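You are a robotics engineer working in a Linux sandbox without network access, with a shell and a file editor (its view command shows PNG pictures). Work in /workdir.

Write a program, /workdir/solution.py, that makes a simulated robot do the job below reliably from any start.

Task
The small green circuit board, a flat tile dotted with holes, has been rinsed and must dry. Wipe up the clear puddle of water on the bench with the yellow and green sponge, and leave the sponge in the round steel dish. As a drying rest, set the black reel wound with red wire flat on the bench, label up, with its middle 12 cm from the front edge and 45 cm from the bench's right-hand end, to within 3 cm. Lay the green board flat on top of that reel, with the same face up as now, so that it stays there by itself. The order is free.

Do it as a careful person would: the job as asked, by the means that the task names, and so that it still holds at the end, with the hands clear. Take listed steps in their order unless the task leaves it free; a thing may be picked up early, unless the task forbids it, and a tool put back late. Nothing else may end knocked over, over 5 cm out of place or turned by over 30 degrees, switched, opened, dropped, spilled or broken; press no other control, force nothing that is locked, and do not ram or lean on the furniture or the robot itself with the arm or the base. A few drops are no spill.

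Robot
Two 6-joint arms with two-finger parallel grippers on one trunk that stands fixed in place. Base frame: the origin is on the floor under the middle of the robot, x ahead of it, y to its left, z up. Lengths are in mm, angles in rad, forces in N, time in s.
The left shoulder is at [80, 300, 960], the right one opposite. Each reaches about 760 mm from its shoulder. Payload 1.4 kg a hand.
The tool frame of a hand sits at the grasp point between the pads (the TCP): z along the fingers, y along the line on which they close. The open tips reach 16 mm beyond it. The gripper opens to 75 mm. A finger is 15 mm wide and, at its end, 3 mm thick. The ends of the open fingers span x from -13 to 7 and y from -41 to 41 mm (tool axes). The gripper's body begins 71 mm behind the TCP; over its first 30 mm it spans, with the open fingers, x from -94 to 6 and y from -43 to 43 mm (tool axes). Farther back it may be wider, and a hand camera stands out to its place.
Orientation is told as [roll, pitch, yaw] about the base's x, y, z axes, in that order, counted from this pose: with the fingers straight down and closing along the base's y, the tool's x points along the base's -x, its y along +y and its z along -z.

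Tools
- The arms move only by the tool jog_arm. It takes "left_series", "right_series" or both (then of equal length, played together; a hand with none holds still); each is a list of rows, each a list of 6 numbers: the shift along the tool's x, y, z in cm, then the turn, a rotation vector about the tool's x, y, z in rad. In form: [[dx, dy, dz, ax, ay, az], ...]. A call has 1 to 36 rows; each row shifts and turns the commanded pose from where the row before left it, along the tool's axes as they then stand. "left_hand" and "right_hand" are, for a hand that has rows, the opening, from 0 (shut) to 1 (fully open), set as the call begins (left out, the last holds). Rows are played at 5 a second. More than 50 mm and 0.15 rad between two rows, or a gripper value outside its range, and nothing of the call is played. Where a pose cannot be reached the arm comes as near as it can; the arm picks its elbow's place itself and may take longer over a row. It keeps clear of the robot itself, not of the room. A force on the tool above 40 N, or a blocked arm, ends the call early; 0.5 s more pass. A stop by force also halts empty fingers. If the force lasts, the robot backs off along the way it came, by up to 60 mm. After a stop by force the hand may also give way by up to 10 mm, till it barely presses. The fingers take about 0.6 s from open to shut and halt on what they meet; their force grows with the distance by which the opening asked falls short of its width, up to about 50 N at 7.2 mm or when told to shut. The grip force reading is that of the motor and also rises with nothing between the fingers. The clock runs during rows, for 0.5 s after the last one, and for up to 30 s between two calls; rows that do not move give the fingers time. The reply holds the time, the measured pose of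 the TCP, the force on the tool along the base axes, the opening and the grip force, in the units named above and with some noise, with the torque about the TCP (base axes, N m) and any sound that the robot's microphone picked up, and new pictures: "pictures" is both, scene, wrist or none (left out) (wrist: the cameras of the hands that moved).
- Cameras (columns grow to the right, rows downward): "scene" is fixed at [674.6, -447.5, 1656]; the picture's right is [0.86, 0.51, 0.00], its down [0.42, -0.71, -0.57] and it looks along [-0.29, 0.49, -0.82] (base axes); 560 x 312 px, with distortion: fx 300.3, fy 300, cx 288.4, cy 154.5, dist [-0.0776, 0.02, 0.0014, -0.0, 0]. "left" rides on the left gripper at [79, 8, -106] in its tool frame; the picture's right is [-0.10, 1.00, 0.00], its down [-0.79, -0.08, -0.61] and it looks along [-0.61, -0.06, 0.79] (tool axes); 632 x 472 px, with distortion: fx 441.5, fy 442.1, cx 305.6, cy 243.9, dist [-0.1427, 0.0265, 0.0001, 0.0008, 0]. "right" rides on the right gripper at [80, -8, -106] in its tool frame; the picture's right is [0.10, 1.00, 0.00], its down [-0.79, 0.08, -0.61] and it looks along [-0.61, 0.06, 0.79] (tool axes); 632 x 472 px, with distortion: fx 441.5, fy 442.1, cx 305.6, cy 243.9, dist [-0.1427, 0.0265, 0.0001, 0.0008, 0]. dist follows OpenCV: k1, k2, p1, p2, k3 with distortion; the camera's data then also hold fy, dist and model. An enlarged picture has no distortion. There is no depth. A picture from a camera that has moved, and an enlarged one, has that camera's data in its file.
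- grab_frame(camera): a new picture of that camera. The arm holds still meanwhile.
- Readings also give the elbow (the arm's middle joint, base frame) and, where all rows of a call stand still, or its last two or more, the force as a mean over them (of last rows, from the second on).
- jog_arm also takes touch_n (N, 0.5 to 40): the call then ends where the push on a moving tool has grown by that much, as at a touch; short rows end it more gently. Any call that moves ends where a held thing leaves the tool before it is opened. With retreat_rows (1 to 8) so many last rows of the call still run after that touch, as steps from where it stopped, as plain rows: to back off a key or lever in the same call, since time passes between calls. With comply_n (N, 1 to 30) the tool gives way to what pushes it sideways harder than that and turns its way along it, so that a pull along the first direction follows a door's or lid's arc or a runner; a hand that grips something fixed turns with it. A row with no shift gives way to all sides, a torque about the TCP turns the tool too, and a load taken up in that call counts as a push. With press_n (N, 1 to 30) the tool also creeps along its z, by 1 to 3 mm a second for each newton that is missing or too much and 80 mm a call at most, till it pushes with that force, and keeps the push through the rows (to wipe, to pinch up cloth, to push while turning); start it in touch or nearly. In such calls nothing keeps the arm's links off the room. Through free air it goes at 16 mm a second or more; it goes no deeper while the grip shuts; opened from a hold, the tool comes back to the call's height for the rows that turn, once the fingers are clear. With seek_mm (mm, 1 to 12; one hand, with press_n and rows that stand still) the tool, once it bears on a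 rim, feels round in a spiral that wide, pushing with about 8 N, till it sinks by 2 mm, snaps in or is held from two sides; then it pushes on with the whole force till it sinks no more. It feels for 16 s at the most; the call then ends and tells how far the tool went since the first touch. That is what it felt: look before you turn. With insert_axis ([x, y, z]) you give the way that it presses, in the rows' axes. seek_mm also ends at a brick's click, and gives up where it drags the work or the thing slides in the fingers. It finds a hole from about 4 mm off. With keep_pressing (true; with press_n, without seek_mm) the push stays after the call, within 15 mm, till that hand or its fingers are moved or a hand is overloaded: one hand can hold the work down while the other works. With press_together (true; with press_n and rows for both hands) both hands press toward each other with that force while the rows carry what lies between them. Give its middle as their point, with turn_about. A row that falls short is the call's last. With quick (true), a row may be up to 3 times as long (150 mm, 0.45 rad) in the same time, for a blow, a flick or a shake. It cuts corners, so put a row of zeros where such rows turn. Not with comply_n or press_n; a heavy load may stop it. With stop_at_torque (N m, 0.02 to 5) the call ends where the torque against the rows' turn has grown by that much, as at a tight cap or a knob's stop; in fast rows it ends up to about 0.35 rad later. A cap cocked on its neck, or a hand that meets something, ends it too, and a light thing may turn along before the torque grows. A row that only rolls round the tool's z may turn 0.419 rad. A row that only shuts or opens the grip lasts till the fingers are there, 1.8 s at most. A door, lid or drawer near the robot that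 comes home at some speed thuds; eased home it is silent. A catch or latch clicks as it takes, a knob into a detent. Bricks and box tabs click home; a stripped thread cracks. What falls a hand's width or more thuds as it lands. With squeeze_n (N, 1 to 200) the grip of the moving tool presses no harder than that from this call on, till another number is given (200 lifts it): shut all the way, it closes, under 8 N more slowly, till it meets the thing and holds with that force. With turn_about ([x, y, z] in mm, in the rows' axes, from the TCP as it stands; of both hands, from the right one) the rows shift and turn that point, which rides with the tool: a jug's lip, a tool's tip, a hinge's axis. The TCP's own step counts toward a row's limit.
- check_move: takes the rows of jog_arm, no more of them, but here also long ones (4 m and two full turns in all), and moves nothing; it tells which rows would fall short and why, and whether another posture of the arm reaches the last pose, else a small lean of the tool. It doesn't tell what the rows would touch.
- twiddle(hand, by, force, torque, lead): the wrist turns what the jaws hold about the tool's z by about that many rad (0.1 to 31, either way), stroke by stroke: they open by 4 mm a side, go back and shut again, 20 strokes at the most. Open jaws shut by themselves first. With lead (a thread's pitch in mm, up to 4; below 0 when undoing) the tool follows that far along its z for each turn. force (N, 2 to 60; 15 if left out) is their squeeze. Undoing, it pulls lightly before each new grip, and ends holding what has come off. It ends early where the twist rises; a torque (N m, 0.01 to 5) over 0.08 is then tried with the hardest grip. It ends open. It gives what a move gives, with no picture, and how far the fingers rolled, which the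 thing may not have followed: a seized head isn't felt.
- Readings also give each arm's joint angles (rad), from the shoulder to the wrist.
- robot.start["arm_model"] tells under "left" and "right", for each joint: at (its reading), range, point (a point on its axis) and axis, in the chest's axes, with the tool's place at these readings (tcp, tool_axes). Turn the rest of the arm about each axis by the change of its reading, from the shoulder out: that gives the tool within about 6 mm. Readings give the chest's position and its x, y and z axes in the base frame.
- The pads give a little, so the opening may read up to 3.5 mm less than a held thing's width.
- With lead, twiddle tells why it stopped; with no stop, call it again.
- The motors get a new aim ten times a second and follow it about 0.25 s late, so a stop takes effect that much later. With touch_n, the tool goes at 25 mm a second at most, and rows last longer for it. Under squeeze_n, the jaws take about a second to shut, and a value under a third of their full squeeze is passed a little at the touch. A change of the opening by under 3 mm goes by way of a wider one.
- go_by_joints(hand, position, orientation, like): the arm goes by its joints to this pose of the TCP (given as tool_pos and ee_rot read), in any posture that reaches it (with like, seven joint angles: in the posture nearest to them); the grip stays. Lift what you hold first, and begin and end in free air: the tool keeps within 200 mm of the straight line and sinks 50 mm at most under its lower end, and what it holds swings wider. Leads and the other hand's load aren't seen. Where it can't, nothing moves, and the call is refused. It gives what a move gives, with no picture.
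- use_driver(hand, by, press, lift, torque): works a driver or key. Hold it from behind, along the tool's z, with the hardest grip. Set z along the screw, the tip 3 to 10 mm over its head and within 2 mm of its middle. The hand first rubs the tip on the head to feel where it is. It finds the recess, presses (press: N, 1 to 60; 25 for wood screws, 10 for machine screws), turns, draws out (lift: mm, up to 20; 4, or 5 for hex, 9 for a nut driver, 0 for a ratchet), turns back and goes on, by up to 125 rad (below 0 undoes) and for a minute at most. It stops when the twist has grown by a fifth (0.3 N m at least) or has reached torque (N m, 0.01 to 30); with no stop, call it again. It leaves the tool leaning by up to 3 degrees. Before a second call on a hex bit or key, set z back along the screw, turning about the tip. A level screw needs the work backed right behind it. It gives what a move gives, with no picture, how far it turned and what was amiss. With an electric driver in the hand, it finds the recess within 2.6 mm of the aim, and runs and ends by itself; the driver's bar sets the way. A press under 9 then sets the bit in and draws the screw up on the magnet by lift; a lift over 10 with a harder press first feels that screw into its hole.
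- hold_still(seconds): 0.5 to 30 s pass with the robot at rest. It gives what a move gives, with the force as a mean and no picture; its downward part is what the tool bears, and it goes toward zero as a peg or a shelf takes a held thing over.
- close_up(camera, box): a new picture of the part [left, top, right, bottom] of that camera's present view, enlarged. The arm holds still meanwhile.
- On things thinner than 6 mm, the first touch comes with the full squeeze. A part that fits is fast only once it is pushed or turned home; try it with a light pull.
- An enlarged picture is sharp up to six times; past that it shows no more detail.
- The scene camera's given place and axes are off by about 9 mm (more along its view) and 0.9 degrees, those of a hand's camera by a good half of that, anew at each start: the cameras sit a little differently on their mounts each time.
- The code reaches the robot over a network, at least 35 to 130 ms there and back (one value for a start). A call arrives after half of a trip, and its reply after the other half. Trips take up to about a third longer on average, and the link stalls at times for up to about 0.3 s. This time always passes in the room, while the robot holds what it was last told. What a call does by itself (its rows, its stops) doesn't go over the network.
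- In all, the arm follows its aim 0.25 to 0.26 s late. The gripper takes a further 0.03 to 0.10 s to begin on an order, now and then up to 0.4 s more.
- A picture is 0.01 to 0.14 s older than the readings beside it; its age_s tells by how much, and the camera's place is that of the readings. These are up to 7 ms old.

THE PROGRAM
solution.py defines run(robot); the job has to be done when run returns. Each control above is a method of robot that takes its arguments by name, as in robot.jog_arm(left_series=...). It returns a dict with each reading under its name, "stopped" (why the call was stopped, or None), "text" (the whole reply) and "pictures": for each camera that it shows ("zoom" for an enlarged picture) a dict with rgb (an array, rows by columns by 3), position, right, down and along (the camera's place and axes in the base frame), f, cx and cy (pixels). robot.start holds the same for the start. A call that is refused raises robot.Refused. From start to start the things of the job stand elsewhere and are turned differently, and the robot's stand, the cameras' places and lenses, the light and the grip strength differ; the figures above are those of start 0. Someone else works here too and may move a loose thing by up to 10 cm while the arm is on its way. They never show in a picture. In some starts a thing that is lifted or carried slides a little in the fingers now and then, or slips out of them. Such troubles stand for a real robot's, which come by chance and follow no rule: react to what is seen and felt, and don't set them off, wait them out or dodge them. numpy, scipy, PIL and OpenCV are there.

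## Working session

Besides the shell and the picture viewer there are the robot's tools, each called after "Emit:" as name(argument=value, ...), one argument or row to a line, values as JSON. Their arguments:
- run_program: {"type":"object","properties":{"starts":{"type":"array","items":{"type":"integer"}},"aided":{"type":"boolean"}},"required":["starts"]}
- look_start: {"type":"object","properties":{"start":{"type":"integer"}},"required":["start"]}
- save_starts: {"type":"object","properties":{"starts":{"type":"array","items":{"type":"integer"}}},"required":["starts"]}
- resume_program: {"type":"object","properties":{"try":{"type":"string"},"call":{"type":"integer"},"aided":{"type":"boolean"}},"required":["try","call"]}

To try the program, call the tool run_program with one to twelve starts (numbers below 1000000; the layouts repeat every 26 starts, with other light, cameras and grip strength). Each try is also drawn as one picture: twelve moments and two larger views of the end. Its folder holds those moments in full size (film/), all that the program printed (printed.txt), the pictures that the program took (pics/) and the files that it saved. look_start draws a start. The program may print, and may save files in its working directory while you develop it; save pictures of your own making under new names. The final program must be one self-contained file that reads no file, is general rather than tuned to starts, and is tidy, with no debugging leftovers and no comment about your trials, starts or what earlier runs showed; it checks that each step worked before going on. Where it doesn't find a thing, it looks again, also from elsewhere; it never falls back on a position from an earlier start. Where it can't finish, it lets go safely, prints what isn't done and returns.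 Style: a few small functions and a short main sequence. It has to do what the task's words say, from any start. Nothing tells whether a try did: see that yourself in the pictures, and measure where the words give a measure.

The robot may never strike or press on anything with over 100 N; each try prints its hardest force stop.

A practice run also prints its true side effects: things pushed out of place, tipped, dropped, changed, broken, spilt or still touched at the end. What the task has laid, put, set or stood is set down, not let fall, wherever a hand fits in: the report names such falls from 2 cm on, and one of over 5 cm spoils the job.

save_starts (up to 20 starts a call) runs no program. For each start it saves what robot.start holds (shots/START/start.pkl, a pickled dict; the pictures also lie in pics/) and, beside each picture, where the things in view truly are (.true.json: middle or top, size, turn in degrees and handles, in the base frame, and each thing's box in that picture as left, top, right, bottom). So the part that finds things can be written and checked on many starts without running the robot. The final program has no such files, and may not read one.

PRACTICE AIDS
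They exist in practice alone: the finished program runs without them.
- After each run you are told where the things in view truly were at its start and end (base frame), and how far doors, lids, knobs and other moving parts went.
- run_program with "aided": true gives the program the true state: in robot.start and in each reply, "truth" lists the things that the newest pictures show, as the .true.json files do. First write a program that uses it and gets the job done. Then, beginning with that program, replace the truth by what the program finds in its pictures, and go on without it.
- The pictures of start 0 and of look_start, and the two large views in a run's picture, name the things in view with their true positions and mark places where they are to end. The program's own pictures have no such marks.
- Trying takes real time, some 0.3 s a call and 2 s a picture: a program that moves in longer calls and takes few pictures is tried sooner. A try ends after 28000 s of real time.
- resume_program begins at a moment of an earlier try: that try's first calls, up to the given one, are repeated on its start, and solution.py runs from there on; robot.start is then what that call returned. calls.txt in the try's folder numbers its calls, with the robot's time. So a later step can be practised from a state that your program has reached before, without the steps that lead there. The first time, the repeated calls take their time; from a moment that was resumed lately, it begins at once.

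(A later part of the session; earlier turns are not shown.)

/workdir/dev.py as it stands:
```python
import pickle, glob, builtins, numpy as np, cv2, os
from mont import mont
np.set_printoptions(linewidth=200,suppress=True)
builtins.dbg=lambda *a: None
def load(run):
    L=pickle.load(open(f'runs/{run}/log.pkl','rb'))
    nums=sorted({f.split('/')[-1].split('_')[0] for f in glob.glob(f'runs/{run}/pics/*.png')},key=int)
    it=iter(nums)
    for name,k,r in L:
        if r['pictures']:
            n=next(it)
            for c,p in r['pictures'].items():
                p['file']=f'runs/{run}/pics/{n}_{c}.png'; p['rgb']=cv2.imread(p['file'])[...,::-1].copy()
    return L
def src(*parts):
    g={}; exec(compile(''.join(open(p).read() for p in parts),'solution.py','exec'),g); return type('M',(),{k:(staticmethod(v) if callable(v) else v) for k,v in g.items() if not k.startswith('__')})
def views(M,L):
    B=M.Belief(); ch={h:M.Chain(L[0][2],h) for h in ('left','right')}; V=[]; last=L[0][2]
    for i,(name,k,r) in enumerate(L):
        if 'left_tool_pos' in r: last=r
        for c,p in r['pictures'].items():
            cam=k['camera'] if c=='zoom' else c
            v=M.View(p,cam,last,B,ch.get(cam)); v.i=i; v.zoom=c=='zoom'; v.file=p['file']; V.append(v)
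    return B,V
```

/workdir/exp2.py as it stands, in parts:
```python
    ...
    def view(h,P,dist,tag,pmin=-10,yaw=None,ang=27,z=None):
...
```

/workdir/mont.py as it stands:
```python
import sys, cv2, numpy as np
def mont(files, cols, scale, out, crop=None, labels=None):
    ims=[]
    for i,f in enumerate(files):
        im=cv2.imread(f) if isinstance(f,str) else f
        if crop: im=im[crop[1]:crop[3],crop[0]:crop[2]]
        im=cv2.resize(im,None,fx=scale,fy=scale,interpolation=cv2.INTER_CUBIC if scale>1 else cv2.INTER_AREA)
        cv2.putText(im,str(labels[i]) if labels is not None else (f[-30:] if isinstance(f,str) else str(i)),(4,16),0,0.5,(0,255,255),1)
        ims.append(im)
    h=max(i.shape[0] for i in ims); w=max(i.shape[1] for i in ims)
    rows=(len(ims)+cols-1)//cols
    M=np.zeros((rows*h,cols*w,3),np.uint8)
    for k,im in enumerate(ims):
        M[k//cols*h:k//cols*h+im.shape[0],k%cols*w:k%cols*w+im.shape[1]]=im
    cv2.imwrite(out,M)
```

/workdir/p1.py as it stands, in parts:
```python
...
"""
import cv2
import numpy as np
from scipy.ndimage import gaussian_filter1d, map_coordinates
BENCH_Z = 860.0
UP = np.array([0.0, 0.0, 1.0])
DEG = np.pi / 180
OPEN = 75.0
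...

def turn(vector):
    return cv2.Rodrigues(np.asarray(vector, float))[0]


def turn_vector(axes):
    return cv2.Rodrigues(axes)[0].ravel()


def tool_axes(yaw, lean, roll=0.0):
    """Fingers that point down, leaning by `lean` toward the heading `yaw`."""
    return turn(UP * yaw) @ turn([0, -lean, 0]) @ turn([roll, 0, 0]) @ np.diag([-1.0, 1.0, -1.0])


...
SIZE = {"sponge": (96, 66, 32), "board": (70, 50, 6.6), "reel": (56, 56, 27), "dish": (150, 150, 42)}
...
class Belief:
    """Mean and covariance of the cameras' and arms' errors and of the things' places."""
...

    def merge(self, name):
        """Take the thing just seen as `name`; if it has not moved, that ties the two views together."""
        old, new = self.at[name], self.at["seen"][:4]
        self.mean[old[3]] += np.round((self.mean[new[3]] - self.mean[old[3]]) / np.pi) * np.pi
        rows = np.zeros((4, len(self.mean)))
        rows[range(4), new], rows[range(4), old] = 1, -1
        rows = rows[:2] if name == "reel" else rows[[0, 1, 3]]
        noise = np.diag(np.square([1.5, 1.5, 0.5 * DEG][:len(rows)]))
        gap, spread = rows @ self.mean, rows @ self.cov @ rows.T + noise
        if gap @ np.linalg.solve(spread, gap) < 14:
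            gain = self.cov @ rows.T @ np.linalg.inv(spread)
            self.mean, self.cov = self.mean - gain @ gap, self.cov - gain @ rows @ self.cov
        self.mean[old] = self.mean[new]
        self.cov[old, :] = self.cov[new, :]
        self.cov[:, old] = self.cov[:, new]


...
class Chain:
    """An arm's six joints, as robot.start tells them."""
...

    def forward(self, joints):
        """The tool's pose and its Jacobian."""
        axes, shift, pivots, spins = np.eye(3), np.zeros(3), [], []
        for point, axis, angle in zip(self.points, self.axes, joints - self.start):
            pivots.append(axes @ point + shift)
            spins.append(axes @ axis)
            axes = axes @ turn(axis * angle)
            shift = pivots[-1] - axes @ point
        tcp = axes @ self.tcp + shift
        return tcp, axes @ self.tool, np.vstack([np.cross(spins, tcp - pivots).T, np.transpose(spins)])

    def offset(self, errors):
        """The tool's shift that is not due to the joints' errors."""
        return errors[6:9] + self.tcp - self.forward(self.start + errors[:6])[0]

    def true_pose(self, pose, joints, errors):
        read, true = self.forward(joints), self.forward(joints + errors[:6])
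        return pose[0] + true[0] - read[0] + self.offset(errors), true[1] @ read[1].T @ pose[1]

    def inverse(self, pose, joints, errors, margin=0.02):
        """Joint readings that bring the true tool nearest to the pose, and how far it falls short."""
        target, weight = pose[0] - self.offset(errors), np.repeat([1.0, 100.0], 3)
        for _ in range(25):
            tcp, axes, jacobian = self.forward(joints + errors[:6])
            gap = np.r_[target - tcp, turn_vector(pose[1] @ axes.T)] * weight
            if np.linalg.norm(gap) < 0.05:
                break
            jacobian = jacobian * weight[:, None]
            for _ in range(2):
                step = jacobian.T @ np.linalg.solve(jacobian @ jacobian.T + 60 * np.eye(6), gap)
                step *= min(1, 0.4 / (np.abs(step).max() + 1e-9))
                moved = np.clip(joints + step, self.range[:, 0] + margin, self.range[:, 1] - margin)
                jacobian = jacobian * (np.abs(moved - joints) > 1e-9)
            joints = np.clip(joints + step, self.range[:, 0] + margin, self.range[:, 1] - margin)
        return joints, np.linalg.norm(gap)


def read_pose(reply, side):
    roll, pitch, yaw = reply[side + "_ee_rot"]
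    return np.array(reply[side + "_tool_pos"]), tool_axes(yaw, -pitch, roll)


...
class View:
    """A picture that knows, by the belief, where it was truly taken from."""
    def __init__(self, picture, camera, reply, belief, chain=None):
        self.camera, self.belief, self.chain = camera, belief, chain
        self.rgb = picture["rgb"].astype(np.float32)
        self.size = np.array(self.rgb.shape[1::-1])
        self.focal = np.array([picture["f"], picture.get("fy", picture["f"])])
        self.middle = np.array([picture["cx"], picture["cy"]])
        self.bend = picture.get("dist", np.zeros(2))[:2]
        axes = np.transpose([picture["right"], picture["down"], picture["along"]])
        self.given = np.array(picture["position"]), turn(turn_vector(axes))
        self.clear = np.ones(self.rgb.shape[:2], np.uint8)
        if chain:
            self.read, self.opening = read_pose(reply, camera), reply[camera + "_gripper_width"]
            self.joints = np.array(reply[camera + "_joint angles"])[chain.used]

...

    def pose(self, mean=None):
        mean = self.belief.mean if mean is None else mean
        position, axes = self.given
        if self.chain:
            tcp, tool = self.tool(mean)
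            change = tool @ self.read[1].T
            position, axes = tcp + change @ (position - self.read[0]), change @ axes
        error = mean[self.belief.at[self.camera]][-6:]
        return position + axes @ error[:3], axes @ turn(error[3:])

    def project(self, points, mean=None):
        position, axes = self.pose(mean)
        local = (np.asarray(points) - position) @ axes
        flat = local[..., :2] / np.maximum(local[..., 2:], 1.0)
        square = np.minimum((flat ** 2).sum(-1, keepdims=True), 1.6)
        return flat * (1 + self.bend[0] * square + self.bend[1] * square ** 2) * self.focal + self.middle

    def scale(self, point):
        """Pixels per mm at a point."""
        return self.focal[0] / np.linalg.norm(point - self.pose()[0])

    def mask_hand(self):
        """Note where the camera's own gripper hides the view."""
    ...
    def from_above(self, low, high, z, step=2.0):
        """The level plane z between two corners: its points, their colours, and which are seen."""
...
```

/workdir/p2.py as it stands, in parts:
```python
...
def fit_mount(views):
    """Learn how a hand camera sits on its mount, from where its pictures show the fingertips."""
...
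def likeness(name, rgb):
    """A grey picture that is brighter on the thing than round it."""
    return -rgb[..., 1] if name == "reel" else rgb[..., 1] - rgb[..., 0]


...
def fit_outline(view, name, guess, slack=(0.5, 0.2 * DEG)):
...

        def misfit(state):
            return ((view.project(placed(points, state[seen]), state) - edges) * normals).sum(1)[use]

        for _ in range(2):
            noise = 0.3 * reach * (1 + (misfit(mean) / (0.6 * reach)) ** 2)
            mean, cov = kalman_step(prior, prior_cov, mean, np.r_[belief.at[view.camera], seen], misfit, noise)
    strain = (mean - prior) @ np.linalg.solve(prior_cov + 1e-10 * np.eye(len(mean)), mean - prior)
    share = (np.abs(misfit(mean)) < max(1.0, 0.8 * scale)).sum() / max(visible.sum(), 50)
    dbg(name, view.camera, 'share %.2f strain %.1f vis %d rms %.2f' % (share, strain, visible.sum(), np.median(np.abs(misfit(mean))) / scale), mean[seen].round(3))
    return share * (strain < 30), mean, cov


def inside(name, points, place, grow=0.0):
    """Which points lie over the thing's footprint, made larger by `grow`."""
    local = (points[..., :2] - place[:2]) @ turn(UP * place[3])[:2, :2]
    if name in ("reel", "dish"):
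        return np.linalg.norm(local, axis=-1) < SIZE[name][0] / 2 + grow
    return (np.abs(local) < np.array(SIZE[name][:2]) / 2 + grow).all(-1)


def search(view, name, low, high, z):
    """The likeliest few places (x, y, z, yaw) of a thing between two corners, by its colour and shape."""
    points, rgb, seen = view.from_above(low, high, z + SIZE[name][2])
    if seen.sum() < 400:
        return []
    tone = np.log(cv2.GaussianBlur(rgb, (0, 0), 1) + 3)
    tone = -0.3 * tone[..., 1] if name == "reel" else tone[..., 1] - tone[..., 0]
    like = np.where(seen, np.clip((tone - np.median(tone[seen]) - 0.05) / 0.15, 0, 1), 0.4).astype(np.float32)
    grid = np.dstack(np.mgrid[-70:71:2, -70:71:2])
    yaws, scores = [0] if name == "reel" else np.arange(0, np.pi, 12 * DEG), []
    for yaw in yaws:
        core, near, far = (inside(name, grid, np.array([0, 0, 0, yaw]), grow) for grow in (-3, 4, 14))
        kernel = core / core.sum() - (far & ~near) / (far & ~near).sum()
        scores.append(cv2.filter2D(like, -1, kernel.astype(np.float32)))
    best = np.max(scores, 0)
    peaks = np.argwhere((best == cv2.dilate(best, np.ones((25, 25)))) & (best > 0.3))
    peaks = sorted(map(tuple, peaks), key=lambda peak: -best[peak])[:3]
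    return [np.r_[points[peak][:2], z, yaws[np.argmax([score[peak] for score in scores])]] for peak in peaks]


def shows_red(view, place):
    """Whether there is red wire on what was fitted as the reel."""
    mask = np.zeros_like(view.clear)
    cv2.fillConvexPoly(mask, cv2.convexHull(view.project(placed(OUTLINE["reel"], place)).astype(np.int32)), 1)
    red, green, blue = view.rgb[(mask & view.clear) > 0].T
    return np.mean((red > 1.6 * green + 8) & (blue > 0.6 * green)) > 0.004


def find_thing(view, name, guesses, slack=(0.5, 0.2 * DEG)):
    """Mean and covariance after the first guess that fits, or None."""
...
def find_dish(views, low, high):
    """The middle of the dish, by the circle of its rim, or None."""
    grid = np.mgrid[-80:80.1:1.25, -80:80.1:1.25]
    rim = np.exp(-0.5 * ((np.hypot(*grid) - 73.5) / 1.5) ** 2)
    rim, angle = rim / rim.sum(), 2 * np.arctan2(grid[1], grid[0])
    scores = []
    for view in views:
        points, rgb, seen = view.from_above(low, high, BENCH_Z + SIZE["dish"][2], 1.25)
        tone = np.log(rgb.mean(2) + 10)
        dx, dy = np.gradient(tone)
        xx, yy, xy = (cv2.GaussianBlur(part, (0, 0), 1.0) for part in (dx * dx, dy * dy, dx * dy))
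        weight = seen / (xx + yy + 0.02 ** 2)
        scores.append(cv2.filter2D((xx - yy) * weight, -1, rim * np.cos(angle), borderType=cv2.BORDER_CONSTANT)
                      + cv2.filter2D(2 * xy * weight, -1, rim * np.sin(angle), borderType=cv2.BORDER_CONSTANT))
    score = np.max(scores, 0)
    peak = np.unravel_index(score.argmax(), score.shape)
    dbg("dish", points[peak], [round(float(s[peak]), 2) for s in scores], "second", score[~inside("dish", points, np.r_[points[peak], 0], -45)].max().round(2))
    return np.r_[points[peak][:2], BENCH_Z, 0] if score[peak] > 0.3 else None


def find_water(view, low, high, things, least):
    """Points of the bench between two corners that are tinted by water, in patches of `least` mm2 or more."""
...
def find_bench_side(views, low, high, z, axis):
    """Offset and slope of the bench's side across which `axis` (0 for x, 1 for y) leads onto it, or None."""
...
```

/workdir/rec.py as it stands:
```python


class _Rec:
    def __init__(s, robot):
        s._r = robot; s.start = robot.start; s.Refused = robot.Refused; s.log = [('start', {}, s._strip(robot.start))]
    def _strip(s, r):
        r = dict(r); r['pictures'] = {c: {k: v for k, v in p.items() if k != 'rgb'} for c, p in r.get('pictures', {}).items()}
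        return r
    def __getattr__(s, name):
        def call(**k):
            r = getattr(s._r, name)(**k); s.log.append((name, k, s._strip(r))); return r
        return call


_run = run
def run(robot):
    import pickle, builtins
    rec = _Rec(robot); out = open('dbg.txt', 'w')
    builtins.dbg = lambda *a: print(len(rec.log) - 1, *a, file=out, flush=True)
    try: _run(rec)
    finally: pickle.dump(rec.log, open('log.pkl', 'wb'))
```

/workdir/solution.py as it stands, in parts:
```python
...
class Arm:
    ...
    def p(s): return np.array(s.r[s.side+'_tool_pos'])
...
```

```bash
cd /workdir && python - <<'E'
s=open('p1.py').read()
old=s[s.index("    def pose(self, mean=None):"):s.index("    def project(self, points")]
new='''    def pose(self, mean=None):
        mean = self.belief.mean if mean is None else mean
        error = mean[self.belief.at[self.camera]]
        if not np.array_equal(error, self.known[0]):
            position, axes = self.given
            if self.chain:
                tcp, tool = self.tool(mean)
                change = tool @ self.read[1].T
                position, axes = tcp + change @ (position - self.read[0]), change @ axes
            self.known = error, (position + axes @ error[-6:-3], axes @ turn(error[-3:]))
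        return self.known[1]

'''
s=s.replace(old,new)
s=s.replace("        self.clear = np.ones(self.rgb.shape[:2], np.uint8)\n","        self.known = None, None\n        self.clear = np.ones(self.rgb.shape[:2], np.uint8)\n")
old=s[s.index("    def forward(self, joints):"):s.index("    def offset(self")]
new='''    def forward(self, joints, with_jacobian=False):
        """The tool's pose at these joint angles."""
        axes, shift, pivots, spins = np.eye(3), np.zeros(3), [], []
        for point, axis, angle in zip(self.points, self.axes, joints - self.start):
            pivots.append(axes @ point + shift)
            spins.append(axes @ axis)
            axes = axes @ turn(axis * angle)
            shift = pivots[-1] - axes @ point
        pose = axes @ self.tcp + shift, axes @ self.tool
        if with_jacobian:
            return *pose, np.hstack([np.cross(spins, pose[0] - pivots), spins]).T
        return pose

'''
s=s.replace(old,new)
s=s.replace("tcp, axes, jacobian = self.forward(joints + errors[:6])","tcp, axes, jacobian = self.forward(joints + errors[:6], True)")
open('p1.py','w').write(s)

s=open('p2.py').read()
s=s.replace('''    like = np.where(seen, np.clip((tone - np.median(tone[seen]) - 0.05) / 0.15, 0, 1), 0.4).astype(np.float32)
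''','''    like = np.where(seen, np.clip((tone - np.median(tone[seen]) - 0.05) / 0.15, 0, 1), 0.4).astype(np.float32)
    if name == "reel":
        like = cv2.morphologyEx(like, cv2.MORPH_CLOSE, np.ones((11, 11)))
''')
s=s.replace('''    best = np.max(scores, 0)
    peaks''','''    best = np.max(scores, 0)
    if name == "reel":
        best = best + 0.3 * cv2.dilate((is_red(rgb) & seen).astype(np.uint8), np.ones((35, 35))) - 0.15
    peaks''')
s=s.replace('''def shows_red(view, place):''','''def is_red(rgb):
    return (rgb[..., 0] > 1.6 * rgb[..., 1] + 8) & (rgb[..., 2] > 0.6 * rgb[..., 1])


def shows_red(view, place):''')
s=s.replace('''    red, green, blue = view.rgb[(mask & view.clear) > 0].T
    return np.mean((red > 1.6 * green + 8) & (blue > 0.6 * green)) > 0.004''','''    return is_red(view.rgb[(mask & view.clear) > 0]).mean() > 0.004''')
s=s.replace("/ max(visible.sum(), 50)","/ max(visible.sum(), 65)")
open('p2.py','w').write(s)
E
time python t3.py 2 5 9 12 2>&1 | grep -v "dish\|water"
```

```text
== 2 [True, True]
5b6 5s11 5r6 6s9 7s6 8r4 9b6 10b6 11s5 12b6 12s4 12rMISS 13b4 13s3 14b4 15rMISS 16b6 16s2 18b4 19b6 19s4 19r2 20b4 21b3 21r3 22r3
{'board': array([3.1, 1.2]), 'sponge': array([ 4.4, -0.9]), 'reel': array([2. , 1.5])}
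front -1.0 0.003 end -2.2 0.011
== 5 [True, True]
5bMISS 5sMISS 5rMISS 6sMISS 7sMISS 8rMISS 9bMISS 12b8 12s4 13b5 13s4 14b6 15s5 15rMISS 16s5 18b4 18s3 19b5 19s4 20b5 21b3 21s2 21r3 22s2 22r3
{'board': array([3.1, 1.2]), 'sponge': array([1.7, 0.3]), 'reel': array([2.4, 1.4])}
front 6.8 -0.002 end -5.1 -0.039
== 9 [True, True]
5b16 5s20 5rMISS 6b20 6s21 7b17 7s20 8rMISS 9b17 10b16 10rMISS 11b4 11s3 12b3 12s3 13b2 13s1 13rMISS 14b2 15b2 15r2 16bMISS 16s2 18b4 19b3 19s3 19r2 20b3 21r1 22r1
{'board': array([3.2, 0. ]), 'sponge': array([ 2.5, -1.3]), 'reel': array([0.6, 0.2])}
front 2.2 0.015 end -4.2 -0.011
== 12 [True, False]
5b20 5r14 6b15 6s12 6r10 7bMISS 7s8 8r8 9b9 10r8 11b7 12b2 12s3 13b2 13s3 14b3 15s4 15r3 16s4 16rMISS 18b2 18s2 18rMISS 19b2 19s2 20b1 21r3 22b1 22r3
{'board': array([0.3, 0.5]), 'sponge': array([ 1.5, -1.3]), 'reel': array([-1.8,  1.8])}
front -2.6 -0.012 end -3.4 0.026
real	2m31.838s
user	2m28.819s
sys	0m3.088s
```

```bash
cd /workdir && cat > t4.py <<'E'
from dev import *
import sys,time,cProfile,pstats
M=src('p1.py','p2.py')
NM={'sponge':'sponge','board':'green practice board','reel':'red wire reel','dish':'steel parts dish'}
ims=[];lab=[]
def main():
  for st,ids in ((2,(12,15)),(5,(15,)),(9,(5,8,10,13)),(12,(16,18))):
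    L=load(f'005_start{st}'); B,V=views(M,L)
    T={t['name']:t for t in L[0][2]['truth']}; G={n:np.array(T[NM[n]]['centre'][:2]) for n in NM}
    builtins.dbg=lambda *a:None
    [M.fit_mount([v for v in V if v.camera==h and not v.zoom][:4]) for h in ('left','right')]
    for v in V:
        if v.i in ids:
            v.mask_hand()
            builtins.dbg=lambda *a:print('    ',*a)
            g=M.search(v,'reel',(280,-400),(750,400),860); print(st,v.i,G['reel'],[x[:2] for x in g])
            r=M.find_thing(v,'reel',g)
            c=v.project(np.r_[G['reel'],875]).astype(int); R=int(90*v.scale(np.r_[G['reel'],875]))
            im=cv2.copyMakeBorder(v.rgb[...,::-1].astype(np.uint8),R,R,R,R,0)[c[1]:c[1]+2*R,c[0]:c[0]+2*R]
            ims.append(cv2.resize(im,(300,300))); lab.append(f'{st} {v.i}')
cProfile.run('main()','/tmp/prof'); pstats.Stats('/tmp/prof').sort_stats('tottime').print_stats(8)
mont(ims,5,1,'v/a.png',labels=lab)
E
python t4.py
```

```text
2 12 [580. 260.] [array([748.,  -2.]), array([560., 228.]), array([672.,  68.])]
     reel right share 0.50 strain 4.2 vis 90 rms 0.65 [779.679  10.33  860.005  -0.      0.      0.     -0.   ]
     reel right share 0.34 strain 1.1 vis 90 rms 0.49 [552.854 195.212 860.014   0.     -0.      0.      0.002]
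     reel right share 0.66 strain 27.0 vis 90 rms 0.42 [806.903 136.5   860.043  -0.     -0.      0.002   0.   ]
2 15 [580. 260.] [array([542., 232.]), array([740., 136.]), array([664., 112.])]
     reel right share 0.28 strain 10.3 vis 90 rms 0.62 [607.272 340.867 859.992  -0.     -0.      0.     -0.003]
     reel right share 0.42 strain 8.8 vis 85 rms 0.44 [802.081 139.648 860.019  -0.      0.      0.001   0.   ]
     reel right share 0.20 strain 5.5 vis 90 rms 0.97 [700.981 108.51  860.034   0.      0.      0.001   0.002]
5 15 [480. 210.] [array([468., 204.]), array([592.,  72.]), array([678., 398.])]
     reel right share 0.22 strain 1.1 vis 90 rms 0.61 [473.413 233.8   860.009  -0.     -0.      0.      0.   ]
     reel right share 0.39 strain 0.7 vis 90 rms 0.50 [653.076 379.332 860.017   0.     -0.      0.      0.002]
9 5 [480. 210.] [array([482., 162.]), array([610., 336.]), array([612., 262.])]
     reel scene share 0.48 strain 18.4 vis 90 rms 0.94 [459.495 223.55  859.954  -0.     -0.     -0.     -0.018]
     reel scene share 0.33 strain 0.7 vis 90 rms 0.96 [607.701 348.702 859.993   0.     -0.      0.     -0.003]
     reel scene share 0.41 strain 3.2 vis 90 rms 1.27 [613.183 293.759 859.988   0.     -0.001   0.     -0.005]
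9 8 [480. 210.] [array([482., 160.])]
     reel scene share 0.21 strain 16.8 vis 90 rms 0.42 [465.825 220.91  859.956   0.     -0.     -0.     -0.017]
9 10 [480. 210.] [array([482., 160.]), array([412.,   0.]), array([538.,  60.])]
     reel scene share 0.20 strain 13.3 vis 90 rms 0.64 [468.431 209.003 859.958   0.      0.     -0.     -0.016]
     reel scene share 0.29 strain 0.1 vis 45 rms 0.49 [414.781  -0.903 860.     -0.     -0.      0.     -0.   ]
9 13 [480. 210.] [array([444., 150.]), array([614., -58.]), array([588., 294.])]
     reel right share 0.19 strain 4.6 vis 90 rms 1.05 [456.328 203.999 859.977  -0.     -0.      0.     -0.003]
     reel right share 0.40 strain 0.6 vis 90 rms 0.85 [613.506 -53.153 860.019   0.     -0.      0.      0.002]
     reel right share 0.37 strain 2.8 vis 56 rms 0.57 [559.283 240.659 860.006   0.      0.     -0.      0.002]
12 16 [530. 160.] [array([520., 106.]), array([614., -48.]), array([646.,   2.])]
     reel right share 0.27 strain 1.7 vis 75 rms 0.64 [514.86   78.816 860.007   0.     -0.     -0.      0.001]
     reel right share 0.74 strain 20.6 vis 90 rms 0.31 [759.603  10.206 860.037  -0.     -0.      0.001  -0.001]
     reel right share 0.68 strain 48.8 vis 90 rms 0.54 [715.761  24.97  860.135   0.     -0.      0.003   0.004]
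12 18 [530. 160.] [array([494., 178.]), array([588.,  40.]), array([638., -20.])]
     reel left share 1.00 strain 5.6 vis 81 rms 0.10 [540.967 166.158 860.024  -0.     -0.      0.001   0.002]
Wed Dec 23 05:26:18 2026    /tmp/prof

         740109 function calls (739728 primitive calls) in 9.425 seconds

   Ordered by: internal time
   List reduced from 369 to 8 due to restriction <8>

   ncalls  tottime  percall  cumtime  percall filename:lineno(function)
    91797    3.563    0.000    3.563    0.000 {Rodrigues}
    12156    1.526    0.000    4.671    0.000 solution.py:124(forward)
       92    0.884    0.010    0.884    0.010 {imread}
    23782    0.546    0.000    0.546    0.000 {method 'reduce' of 'numpy.ufunc' objects}
     1699    0.500    0.000    0.500    0.000 {method 'astype' of 'numpy.ndarray' objects}
     7131    0.313    0.000    5.323    0.001 solution.py:204(project)
        9    0.229    0.025    0.229    0.025 {filter2D}
     6919    0.178    0.000    0.765    0.000 solution.py:44(placed)
```

View /workdir/v/a.png

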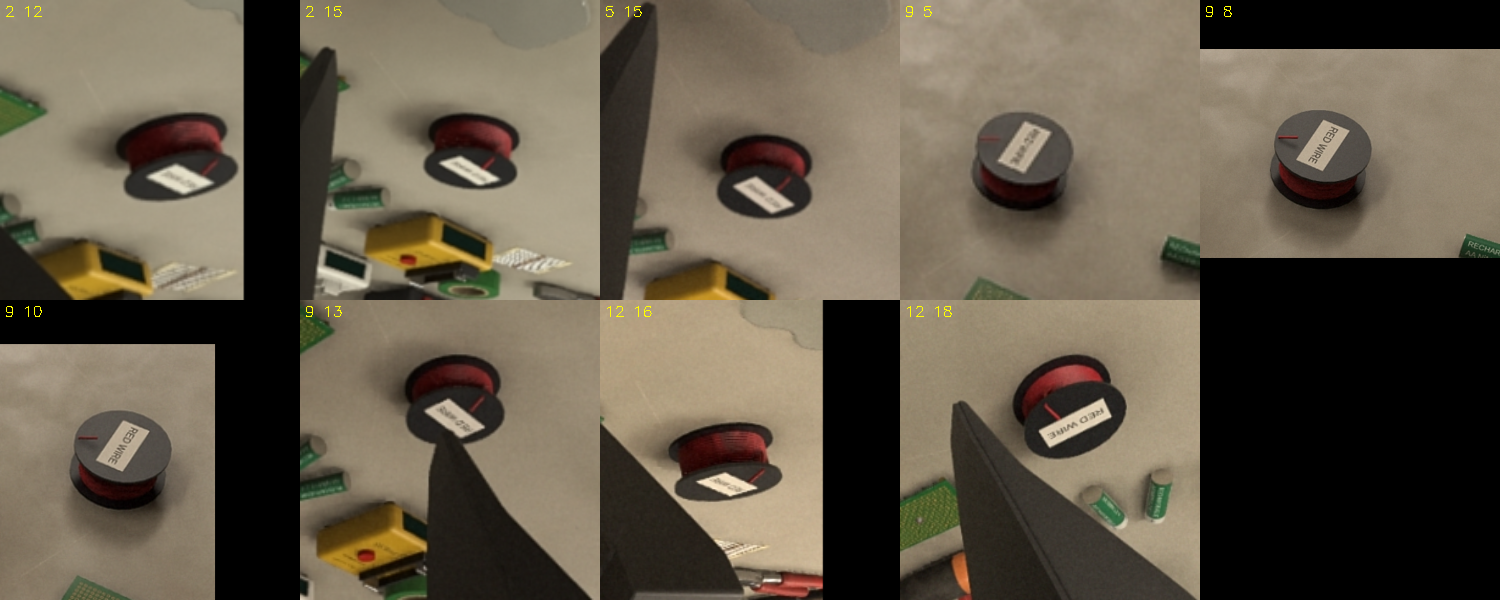

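```bash
cd /workdir && python - <<'E'
s=open('p1.py').read()
s=s.replace('''def turn(vector):
    return cv2.Rodrigues(np.asarray(vector, float))[0]
''','''def turn(vector):
    """The rotation matrix of a rotation vector."""
    x, y, z = map(float, vector)
    angle = math.hypot(x, y, z) + 1e-12
    x, y, z, cos, sin = x / angle, y / angle, z / angle, math.cos(angle), math.sin(angle)
    rest = 1 - cos
    return np.array([[cos + x * x * rest, x * y * rest - z * sin, x * z * rest + y * sin],
                     [x * y * rest + z * sin, cos + y * y * rest, y * z * rest - x * sin],
                     [x * z * rest - y * sin, y * z * rest + x * sin, cos + z * z * rest]])
''').replace("import cv2\n","import math\n\nimport cv2\n")
open('p1.py','w').write(s)
s=open('p2.py').read()
old=s[s.index("def search(view"):s.index("def shows_red")]
new='''def is_red(rgb):
    return (rgb[..., 0] > 1.7 * rgb[..., 1] + 8) & (rgb[..., 2] > 0.65 * rgb[..., 1])


def search_red(view, low, high, z):
    """Where the reel may stand, by the patches of red that may be the near side of its wire."""
    points, rgb, seen = view.from_above(low, high, z + 10)
    count, labels = cv2.connectedComponents((is_red(rgb) & seen).astype(np.uint8))
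    patches = sorted((points[labels == label][:, :2] for label in range(1, count)), key=len, reverse=True)
    middles = [patch.mean(0) for patch in patches[:5] if len(patch) > 15]
    return [np.r_[middle + 17 * unit(middle - view.pose()[0][:2]), z, 0] for middle in middles]


def search_green(view, name, low, high, z):
    """The likeliest few places of the sponge or the board, by colour and shape."""
    points, rgb, seen = view.from_above(low, high, z + SIZE[name][2])
    if seen.sum() < 400:
        return []
    tone = likeness(name, np.log(cv2.GaussianBlur(rgb, (0, 0), 1) + 3))
    like = np.where(seen, np.clip((tone - np.median(tone[seen]) - 0.05) / 0.15, 0, 1), 0.4).astype(np.float32)
    grid = np.dstack(np.mgrid[-70:71:2, -70:71:2])
    yaws, scores = np.arange(0, np.pi, 12 * DEG), []
    for yaw in yaws:
        core, near, far = (inside(name, grid, np.array([0, 0, 0, yaw]), grow) for grow in (-3, 4, 14))
        kernel = core / core.sum() - (far & ~near) / (far & ~near).sum()
        scores.append(cv2.filter2D(like, -1, kernel.astype(np.float32)))
    best = np.max(scores, 0)
    peaks = np.argwhere((best == cv2.dilate(best, np.ones((25, 25)))) & (best > 0.3))
    peaks = sorted(map(tuple, peaks), key=lambda peak: -best[peak])[:3]
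    return [np.r_[points[peak][:2], z, yaws[np.argmax([score[peak] for score in scores])]] for peak in peaks]


def search(view, name, low, high, z):
    """Guesses (x, y, z, yaw) of where a thing stands at the height z between two corners."""
    return search_red(view, low, high, z) if name == "reel" else search_green(view, name, low, high, z)


'''
s=s.replace(old,new)
open('p2.py','w').write(s)
s=open('p1.py').read()
s=s.replace('''def turn_vector(axes):''','''def unit(vector):
    return vector / np.linalg.norm(vector)


def turn_vector(axes):''')
open('p1.py','w').write(s)
E
(time python t3.py 2 5 9 12 2>&1 | grep -v "dish\|water") > o1 2>&1 & (cd /workdir; python t3.py 21 22 26 31 2>&1 | grep -v "dish\|water") > /workdir/o2 2>&1; wait; cat /workdir/o1 /workdir/o2
```

```text
== 2 [True, True]
5b6 5s11 5r6 6s8 7s6 8r4 9b6 10b6 11s5 12b6 12s4 12r8 13b4 13s2 13r7 14b4 15r8 16b5 16s2 18b4 19b6 19s4 19r4 20b4 21b3 21r4 22r3
{'board': array([2.8, 2.1]), 'sponge': array([ 3.8, -0.3]), 'reel': array([2.1, 2.7])}
front -1.4 -0.0 end -1.1 -0.03
== 5 [True, True]
5bMISS 5sMISS 5rMISS 6sMISS 7sMISS 8rMISS 9bMISS 11r35 12b22 12s11 13b10 13s6 14b10 15s7 15r13 16s5 18b6 18s5 18r8 19b6 19s4 20b6 21b5 21s4 21r5 22s3 22r4
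{'board': array([2.9, 3.6]), 'sponge': array([1.8, 2.1]), 'reel': array([1.7, 3.6])}
front 2.0 0.001 end -4.3 -0.013
== 9 [True, True]
5b16 5s20 5r20 6b19 6s20 7b16 7s19 8r20 9b17 10b17 10r19 11b8 11s5 12b2 12s2 13b1 13s3 13r2 14b1 15b1 15r2 16bMISS 16s1 18b2 19b2 19s1 19r2 20b2 21r2 22r1
{'board': array([1.9, 0.8]), 'sponge': array([ 1.3, -0.7]), 'reel': array([-0.8,  0.9])}
front -1.7 -0.0 end -2.3 -0.013
== 12 [True, False]
5b20 5r14 6b15 6s12 6r9 7bMISS 7s8 8r7 9b9 10r8 11b7 12b2 12s3 13b2 13s3 13r4 14b3 15s4 15r3 16s4 16r5 18b2 18s2 18r3 19b2 19s2 20b2 21r4 22b1 22r3
{'board': array([0.2, 0.7]), 'sponge': array([ 1.5, -1.2]), 'reel': array([-2. ,  2.1])}
front -2.1 -0.012 end -3.4 0.025

real	1m32.277s
user	1m29.903s
sys	0m1.578s
== 21 [True, True]
5bMISS 5s40 5r55 6s46 7s36 8r45 9bMISS 10b36 10s32 11s14 12b13 12s10 13b13 14b14 15r16 16b13 16s10 18b9 18r11 19b10 19r9 20b10 21r9 22r8
{'board': array([7. , 6.9]), 'sponge': array([4.8, 3.3]), 'reel': array([3.4, 6.9])}
front 4.9 0.009 end 3.5 0.042
== 22 [True, True]
5b13 5s22 5r19 6b19 6s20 7s22 8r19 9b18 11s13 11r20 12b12 12s11 13b12 13s11 13r16 14bMISS 15b12 15s10 15r18 16b14 16s11 18b9 19b10 19s7 19r9 20b10 21b8 21r8 22r8
{'board': array([8.2, 2. ]), 'sponge': array([ 7.1, -0.6]), 'reel': array([7.4, 1.7])}
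front 4.8 0.002 end -2.0 0.008
== 26 [True, True]
5bMISS 5sMISS 5rMISS 6sMISS 7sMISS 8rMISS 9bMISS 11b12 11s7 12b8 12s8 13b9 13s8 14b10 15r14 16s10 16r16 18b7 18s5 18r9 19b7 19s6 20b7 21b7 21r7 22r6
{'board': array([6. , 2.7]), 'sponge': array([5.4, 0.5]), 'reel': array([5.3, 3.6])}
front 3.2 0.013 end -2.4 -0.016
== 31 [True, True]
5b8 5sMISS 5r15 6sMISS 7b14 7sMISS 8r27 9b27 11r29 12b15 12s11 13b14 13s11 14b15 15s12 15r18 16b13 16s8 18b9 18s7 18r11 19b7 19s5 20b7 21b8 21r8 22r6
{'board': array([2.6, 7.2]), 'sponge': array([2.6, 3.7]), 'reel': array([1.4, 6.3])}
front 1.5 0.002 end 1.5 -0.019
```

```bash
cd /workdir && cat > p3.py <<'E'


# ---------------------------------------------------------------- moving

class Trouble(Exception):
    """A step has not worked."""


def between(first, second, share):
    return first[0] + (second[0] - first[0]) * share, first[1] @ turn(turn_vector(first[1].T @ second[1]) * share)


def distance(first, second):
    """How far two poses are apart, with a degree counting as 4 mm."""
    return max(np.linalg.norm(second[0] - first[0]), 230 * np.linalg.norm(turn_vector(first[1].T @ second[1])))


def shifted(pose, shift):
    return pose[0] + shift, pose[1]


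def backed(pose, back, up=0.0):
    """The pose drawn back along the fingers and raised."""
    return shifted(pose, up * UP - back * pose[1][:, 2])


class Arm:
    """Moves one arm to true poses, as far as the belief knows them."""

    def __init__(self, cell, side):
        self.cell, self.side, self.chain = cell, side, Chain(cell.robot.start, side)

    def read(self, name):
        return np.array(self.cell.reply[f"{self.side}_{name}"])

    def joints(self):
        return self.read("joint angles")[self.chain.used]

    def pose(self):
        return self.chain.true_pose(read_pose(self.cell.reply, self.side), self.joints(), self.cell.belief[self.side])

    def heading(self, point):
        """The direction from the shoulder to a point."""
        x, y = point[:2] - self.chain.points[0, :2]
        return math.atan2(y, x)

    def solve(self, pose, joints=None, margin=0.02):
        joints = self.chain.start if joints is None else joints
        return self.chain.inverse(pose, joints, self.cell.belief[self.side], margin)

    def reaches(self, poses, margin=0.06):
        return all(self.solve(pose, margin=margin)[1] < 1 for pose in poses)

    def jog(self, rows, **options):
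        self.cell.reply = self.cell.robot.jog_arm(**{self.side + "_series": rows}, **options)
        if self.cell.reply["stopped"] or "out of reach" in self.cell.reply["text"]:
            dbg("STOP", self.side, self.cell.reply["stopped"], [l for l in self.cell.reply["text"].split("\n") if "out of reach" in l])
        return not self.cell.reply["stopped"]

    def play(self, path, step, **options):
        """Go through these joint readings in rows of `step` mm at most; False if the call was stopped."""
        poses = [self.chain.forward(path[0])]
        for first, second in zip(path, path[1:]):
            marks = [self.chain.forward(joints) for joints in np.linspace(first, second, 5)]
            count = int(4 * max(map(distance, marks, marks[1:])) / step) + 1
            poses += [self.chain.forward(joints) for joints in np.linspace(first, second, count + 1)[1:]]
        rows = [np.r_[a[1].T @ (b[0] - a[0]) / 10, turn_vector(a[1].T @ b[1])].tolist() for a, b in zip(poses, poses[1:])]
        rows.append([0.0] * 6)
        self.cell.belief.drift(self.side, np.abs(np.diff(path, axis=0)).sum())
        return all(self.jog(rows[i:i + 36], **options) for i in range(0, len(rows), 36))

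    def swing(self, pose, step=30):
        """Go by the joints, which is the surer way through free air."""
        here = self.solve(self.pose(), self.joints(), 0)[0]
        return self.play([here, self.solve(pose)[0]], step)

    def line(self, *poses, step=15, **options):
        """Go in straight lines through the poses."""
        last = self.pose()
        path = [self.solve(last, self.joints(), 0)[0]]
        for pose in poses:
            count = int(distance(last, pose) / min(step * 0.9, 15)) + 1
            for share in np.arange(1, count + 1) / count:
                path.append(self.solve(between(last, pose, share), path[-1])[0])
            last = pose
        return self.play(path, step, **options)

    def settle(self, pose, within=1.5, tries=4):
        """Go to the pose and take up what the soft joints leave over; whether it got that near."""
        for _ in range(tries):
            if distance(self.pose(), pose) > within and not self.line(pose, step=10):
                return False
            dbg("   settle", (self.pose()[0] - pose[0]).round(1), (turn_vector(self.pose()[1] @ pose[1].T) / DEG).round(1), self.read("force"))
        return distance(self.pose(), pose) <= within

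    def grip(self, width, force=200):
        """Open or shut the fingers; the width at which they come to rest."""
        self.jog([[0.0] * 6] * 7, squeeze_n=force, **{self.side + "_hand": width / OPEN})
        return float(self.read("gripper_width"))


# ---------------------------------------------------------------- looking

LOOKOUTS = {"left": [(np.array([270.0, 330, 1000]), tool_axes(0, 0)),
                     (np.array([380.0, 190, 1000]), tool_axes(-25 * DEG, 5 * DEG))],
            "right": [(np.array([290.0, -300, 1010]), tool_axes(0, 0)),
                      (np.array([350.0, -150, 1010]), tool_axes(35 * DEG, 5 * DEG))]}
NEAR, FAR = np.array([250.0, -450.0]), np.array([760.0, 450.0])


class Cell:
    """The robot and what it knows of the bench."""

    def __init__(self, robot):
        self.robot, self.reply, self.belief = robot, robot.start, Belief()
        self.arms = {side: Arm(self, side) for side in ("left", "right")}
        self.seen, self.dish, self.corner = set(), None, None

    def view(self, picture, camera):
        view = View(picture, camera, self.reply, self.belief, self.arms[camera].chain if camera in self.arms else None)
        view.mask_hand()
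        return view

    def look(self, camera):
        return self.view(self.robot.grab_frame(camera=camera)["pictures"][camera], camera)

    def look_closely(self, point, radius):
        """The scene camera's enlarged picture round a point, or None if that is out of its view."""
        whole = self.view(self.robot.start["pictures"]["scene"], "scene")
        middle, half = whole.project(point), radius * whole.scale(point)
        box = np.clip([middle - half, middle + half], 0, whole.size).astype(int)
        if (box[1] - box[0]).min() < 20:
            return None
        return self.view(self.robot.close_up(camera="scene", box=box.ravel().tolist())["pictures"]["zoom"], "scene")

    def spot(self, view, name, z=BENCH_Z, slack=(0.5, 0.2 * DEG)):
        """Look for a thing at the height z in a picture, and take it into the belief."""
        last = np.r_[self.belief[name][:2], z, self.belief[name][3]]
        fit = name in self.seen and find_thing(view, name, [last], slack)
        fit = fit or find_thing(view, name, search(view, name, NEAR, FAR, z), slack)
        if fit:
            self.belief.mean, self.belief.cov = fit
            self.belief.merge(name)
            self.seen.add(name)
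        dbg("spot", name, view.camera, self.belief[name].round(2) if fit else None)
        return bool(fit)

    def things(self):
        return {name: self.belief[name] for name in self.seen} | ({} if self.dish is None else {"dish": self.dish})


def rise(arm, height=960):
    """Draw the hand up and back, out from between the things."""
    pose = arm.pose()
    if pose[0][2] < height:
        arm.line(backed(pose, 25, 10), backed(pose, 25, max(10, height - 20 - pose[0][2])))


def survey(cell):
    """Learn how the cameras sit and where everything is."""
    views = {side: [cell.view(cell.robot.start["pictures"][side], side)] for side in cell.arms}
    for arm in cell.arms.values():
        rise(arm)
    for side, arm in cell.arms.items():
        for pose in LOOKOUTS[side]:
            arm.swing(pose)
            views[side].append(cell.look(side))
        arm.swing(LOOKOUTS[side][0])
        dbg("mount", side, fit_mount(views[side]), cell.belief[side][-6:].round(3))
    views = views["left"][:0:-1] + views["right"][:0:-1]
    for view in views:
        view.mask_hand()
        for name in ("board", "sponge", "reel"):
            cell.spot(view, name)
    cell.dish = find_dish(views[2:], NEAR, [FAR[0], 100])
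    front, slope = find_bench_side(views, (230, -340), (480, 300), 830, 0)
    end = find_bench_side(views[3:], (front + 15, -560), (front + 150, -280), 857, 1) @ [1, front + 60]
    cell.corner = np.array([front + slope * (end + 450), end, BENCH_Z])
    dbg("corner", cell.corner, "dish", cell.dish)
    return views
E
python - <<'E'
s=open('/workdir/p1.py').read()
s=s.replace('''    def merge(self, name):''','''    def drift(self, side, travel):
        """An arm's errors change a little with its posture."""
        at = self.at[side][:9]
        self.cov[at, at] += min(travel, 2) * (self.ARM[:9] * 0.08) ** 2

    def merge(self, name):''')
open('/workdir/p1.py','w').write(s)
s=open('/workdir/p2.py').read()
s=s.replace("if score[peak] > 0.3 else None","if score[peak] > 0.45 else None")
open('/workdir/p2.py','w').write(s)
E
cat > e1.py <<'E'


def run(robot):
    cell = Cell(robot)
    views = survey(cell)
    water = find_water(views[0], cell.corner[:2] + [10, 100], cell.corner[:2] + [280, 800], cell.things(), 300)[0]
    arm = cell.arms["right"]; lean = 30 * DEG
    def grasp():
        s = cell.belief["sponge"]; yaw = (s[3] + np.pi / 2 - 0.5) % np.pi - np.pi / 2 + 0.5
        return np.r_[s[:2], BENCH_Z + 24], tool_axes(yaw, lean)
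    arm.swing(backed(grasp(), 60, 30)); cell.spot(cell.look("right"), "sponge")
    arm.settle(backed(grasp(), 40)); cell.spot(cell.look("right"), "sponge")
    arm.settle(backed(grasp(), 30)); arm.settle(grasp()); cell.spot(cell.look("right"), "sponge")
    cell.look_closely(arm.pose()[0] + [-40, -40, 40], 160)
    for f in (3, 8, 15, 30):
        dbg("grip", f, arm.grip(0, f), arm.read("grip_force")); cell.look("right")
    dbg("grip", arm.grip(0, 15))
    arm.line(shifted(arm.pose(), 20 * UP)); cell.look("right"); dbg("lifted", arm.read("gripper_width"), arm.read("force"))
    c = water.mean(0); yaw = arm.heading(c); R = tool_axes(yaw, lean); d = turn(UP * yaw)[:, 0]
    a = (c - 50 * d + 24 * UP, R); b = (c + 40 * d + 24 * UP, R)
    dbg("reach", arm.reaches([a]), arm.reaches([b]))
    left = cell.arms["left"]; left.swing((np.array([330., 300, 1000]), tool_axes(-45 * DEG, 0)))
    arm.line(shifted(a, 20 * UP)); arm.settle(shifted(a, 8 * UP)); cell.look("left")
    for dz in (4, 2, 0, -2, -4):
        arm.line(shifted(a, dz * UP)); dbg("down", dz, (arm.pose()[0] - a[0]).round(1), arm.read("force"))
    cell.look("left")
    arm.line(shifted(b, -3 * UP), step=10); dbg("stroke", (arm.pose()[0] - b[0]).round(1), arm.read("force"), arm.read("gripper_width")); cell.look("left")
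    arm.line(shifted(b, 20 * UP), shifted(a, 20 * UP - 60 * d))
    v = cell.look("left"); w = find_water(v, c[:2] - 90, c[:2] + 90, {}, 30); dbg("left over", [len(p) for p in w])
    cell.look_closely(c, 90)
    D = cell.dish; p = (D[:3] + 26 * UP, tool_axes(arm.heading(D), lean))
    arm.line(shifted(arm.pose(), 40 * UP), shifted(p, 60 * UP)); arm.settle(shifted(p, 55 * UP)); cell.look("right"); cell.look_closely(D[:3], 120)
    arm.settle(shifted(p, 10 * UP))
    for dz in (4, 2, 0, -2):
        arm.line(shifted(p, dz * UP)); dbg("down", dz, (arm.pose()[0] - p[0]).round(1), arm.read("force"))
    arm.grip(75); rise(arm); cell.look("right"); cell.look_closely(D[:3], 120)
E
cat p1.py p2.py p3.py e1.py rec.py > solution.py; python -c "import solution"
```

```text
(no output)
```

Emit:
run_program(
  starts=[0],
  aided=true,
)

```text
start 0: the program ran to its end; ended at 93 s after 73 calls; force stops 0; side effects: none; picture: runs/006_start0/film.png
truly, at the start (base frame, mm): sponge middle [482.0, -38.0, 876.0]; steel parts dish middle [446.0, -239.0, 881.0], turned 70.0 degrees; red wire reel middle [480.0, 210.0, 875.0], turned -90.0 degrees; green practice board middle [520.0, 90.0, 864.0], turned -90.0 degrees; rechargeable aa cell middle [600.0, 200.0, 867.0], turned 8.0 degrees; rechargeable aa cell middle [615.0, 235.0, 867.0], turned -18.0 degrees; cell tester middle [630.0, 330.0, 880.0], turned -90.0 degrees; 680 ohm resistor strip middle [600.0, 430.0, 861.0], turned -73.0 degrees; rechargeable aa cell middle [595.0, 145.0, 867.0], turned 40.0 degrees; rechargeable aa cell middle [650.0, 160.0, 867.0], turned -65.0 degrees; insulating tape middle [680.0, 440.0, 869.0], turned -90.0 degrees; cross screwdriver middle [600.0, 0.0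, 875.0], turned -85.0 degrees; scale power button middle [727.0, 170.0, 888.0], slid to -0.0 (shut 0.0, open 2.0); pliers middle [613.0, 578.0, 868.0], turned -80.0 degrees; scale tare button middle [727.0, 110.0, 888.0], slid to -0.0 (shut 0.0, open 2.0); cell charger middle [790.0, 330.0, 881.0], turned -90.0 degrees
truly, at the end (base frame, mm): sponge middle [447.0, -231.0, 890.0]; steel parts dish middle [445.0, -240.0, 881.0], turned 69.0 degrees; red wire reel middle [480.0, 210.0, 875.0], turned -90.0 degrees; lab bench top top [450.0, 350.0, 860.0], turned -90.0 degrees; green practice board middle [520.0, 90.0, 864.0], turned -90.0 degrees; tester spring contact middle [605.0, 345.0, 894.0], slid to -0.0 (shut 0.0, open 5.0); cross screwdriver middle [600.0, 0.0, 875.0], turned -85.0 degrees; rechargeable aa cell middle [600.0, 200.0, 867.0], turned 8.0 degrees; cell test button middle [630.0, 308.0, 891.0], slid to -0.0 (shut 0.0, open 2.0); rechargeable aa cell middle [615.0, 235.0, 867.0], turned -18.0 degrees; cell tester middle [630.0, 330.0, 880.0], turned -90.0 degrees; 680 ohm resistor strip middle [600.0, 430.0, 861.0], turned -73.0 degrees; rechargeable aa cell middle [595.0, 145.0, 867.0], turned 40.0 degrees; marker pen middle [665.0, 0.0, 869.0], turned -76.0 degrees; safety goggles middle [780.0, -100.0, 897.0], turned -90.0 degrees; rechargeable aa cell middle [650.0, 160.0, 867.0], turned -65.0 degrees
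truly, parts that move: scale power button slides from 0 (shut) to 2 (open) mm: -0 at the start, -0 to -0 on the way, -0 at the end; scale tare button slides from 0 (shut) to 2 (open) mm: -0 at the start, -0 to -0 on the way, -0 at the end; tester spring contact slides from 0 (shut) to 5 (open) mm: -0 at the start, -0 to -0 on the way, -0 at the end; cell test button slides from 0 (shut) to 2 (open) mm: -0 at the start, -0 to -0 on the way, -0 at the end
```

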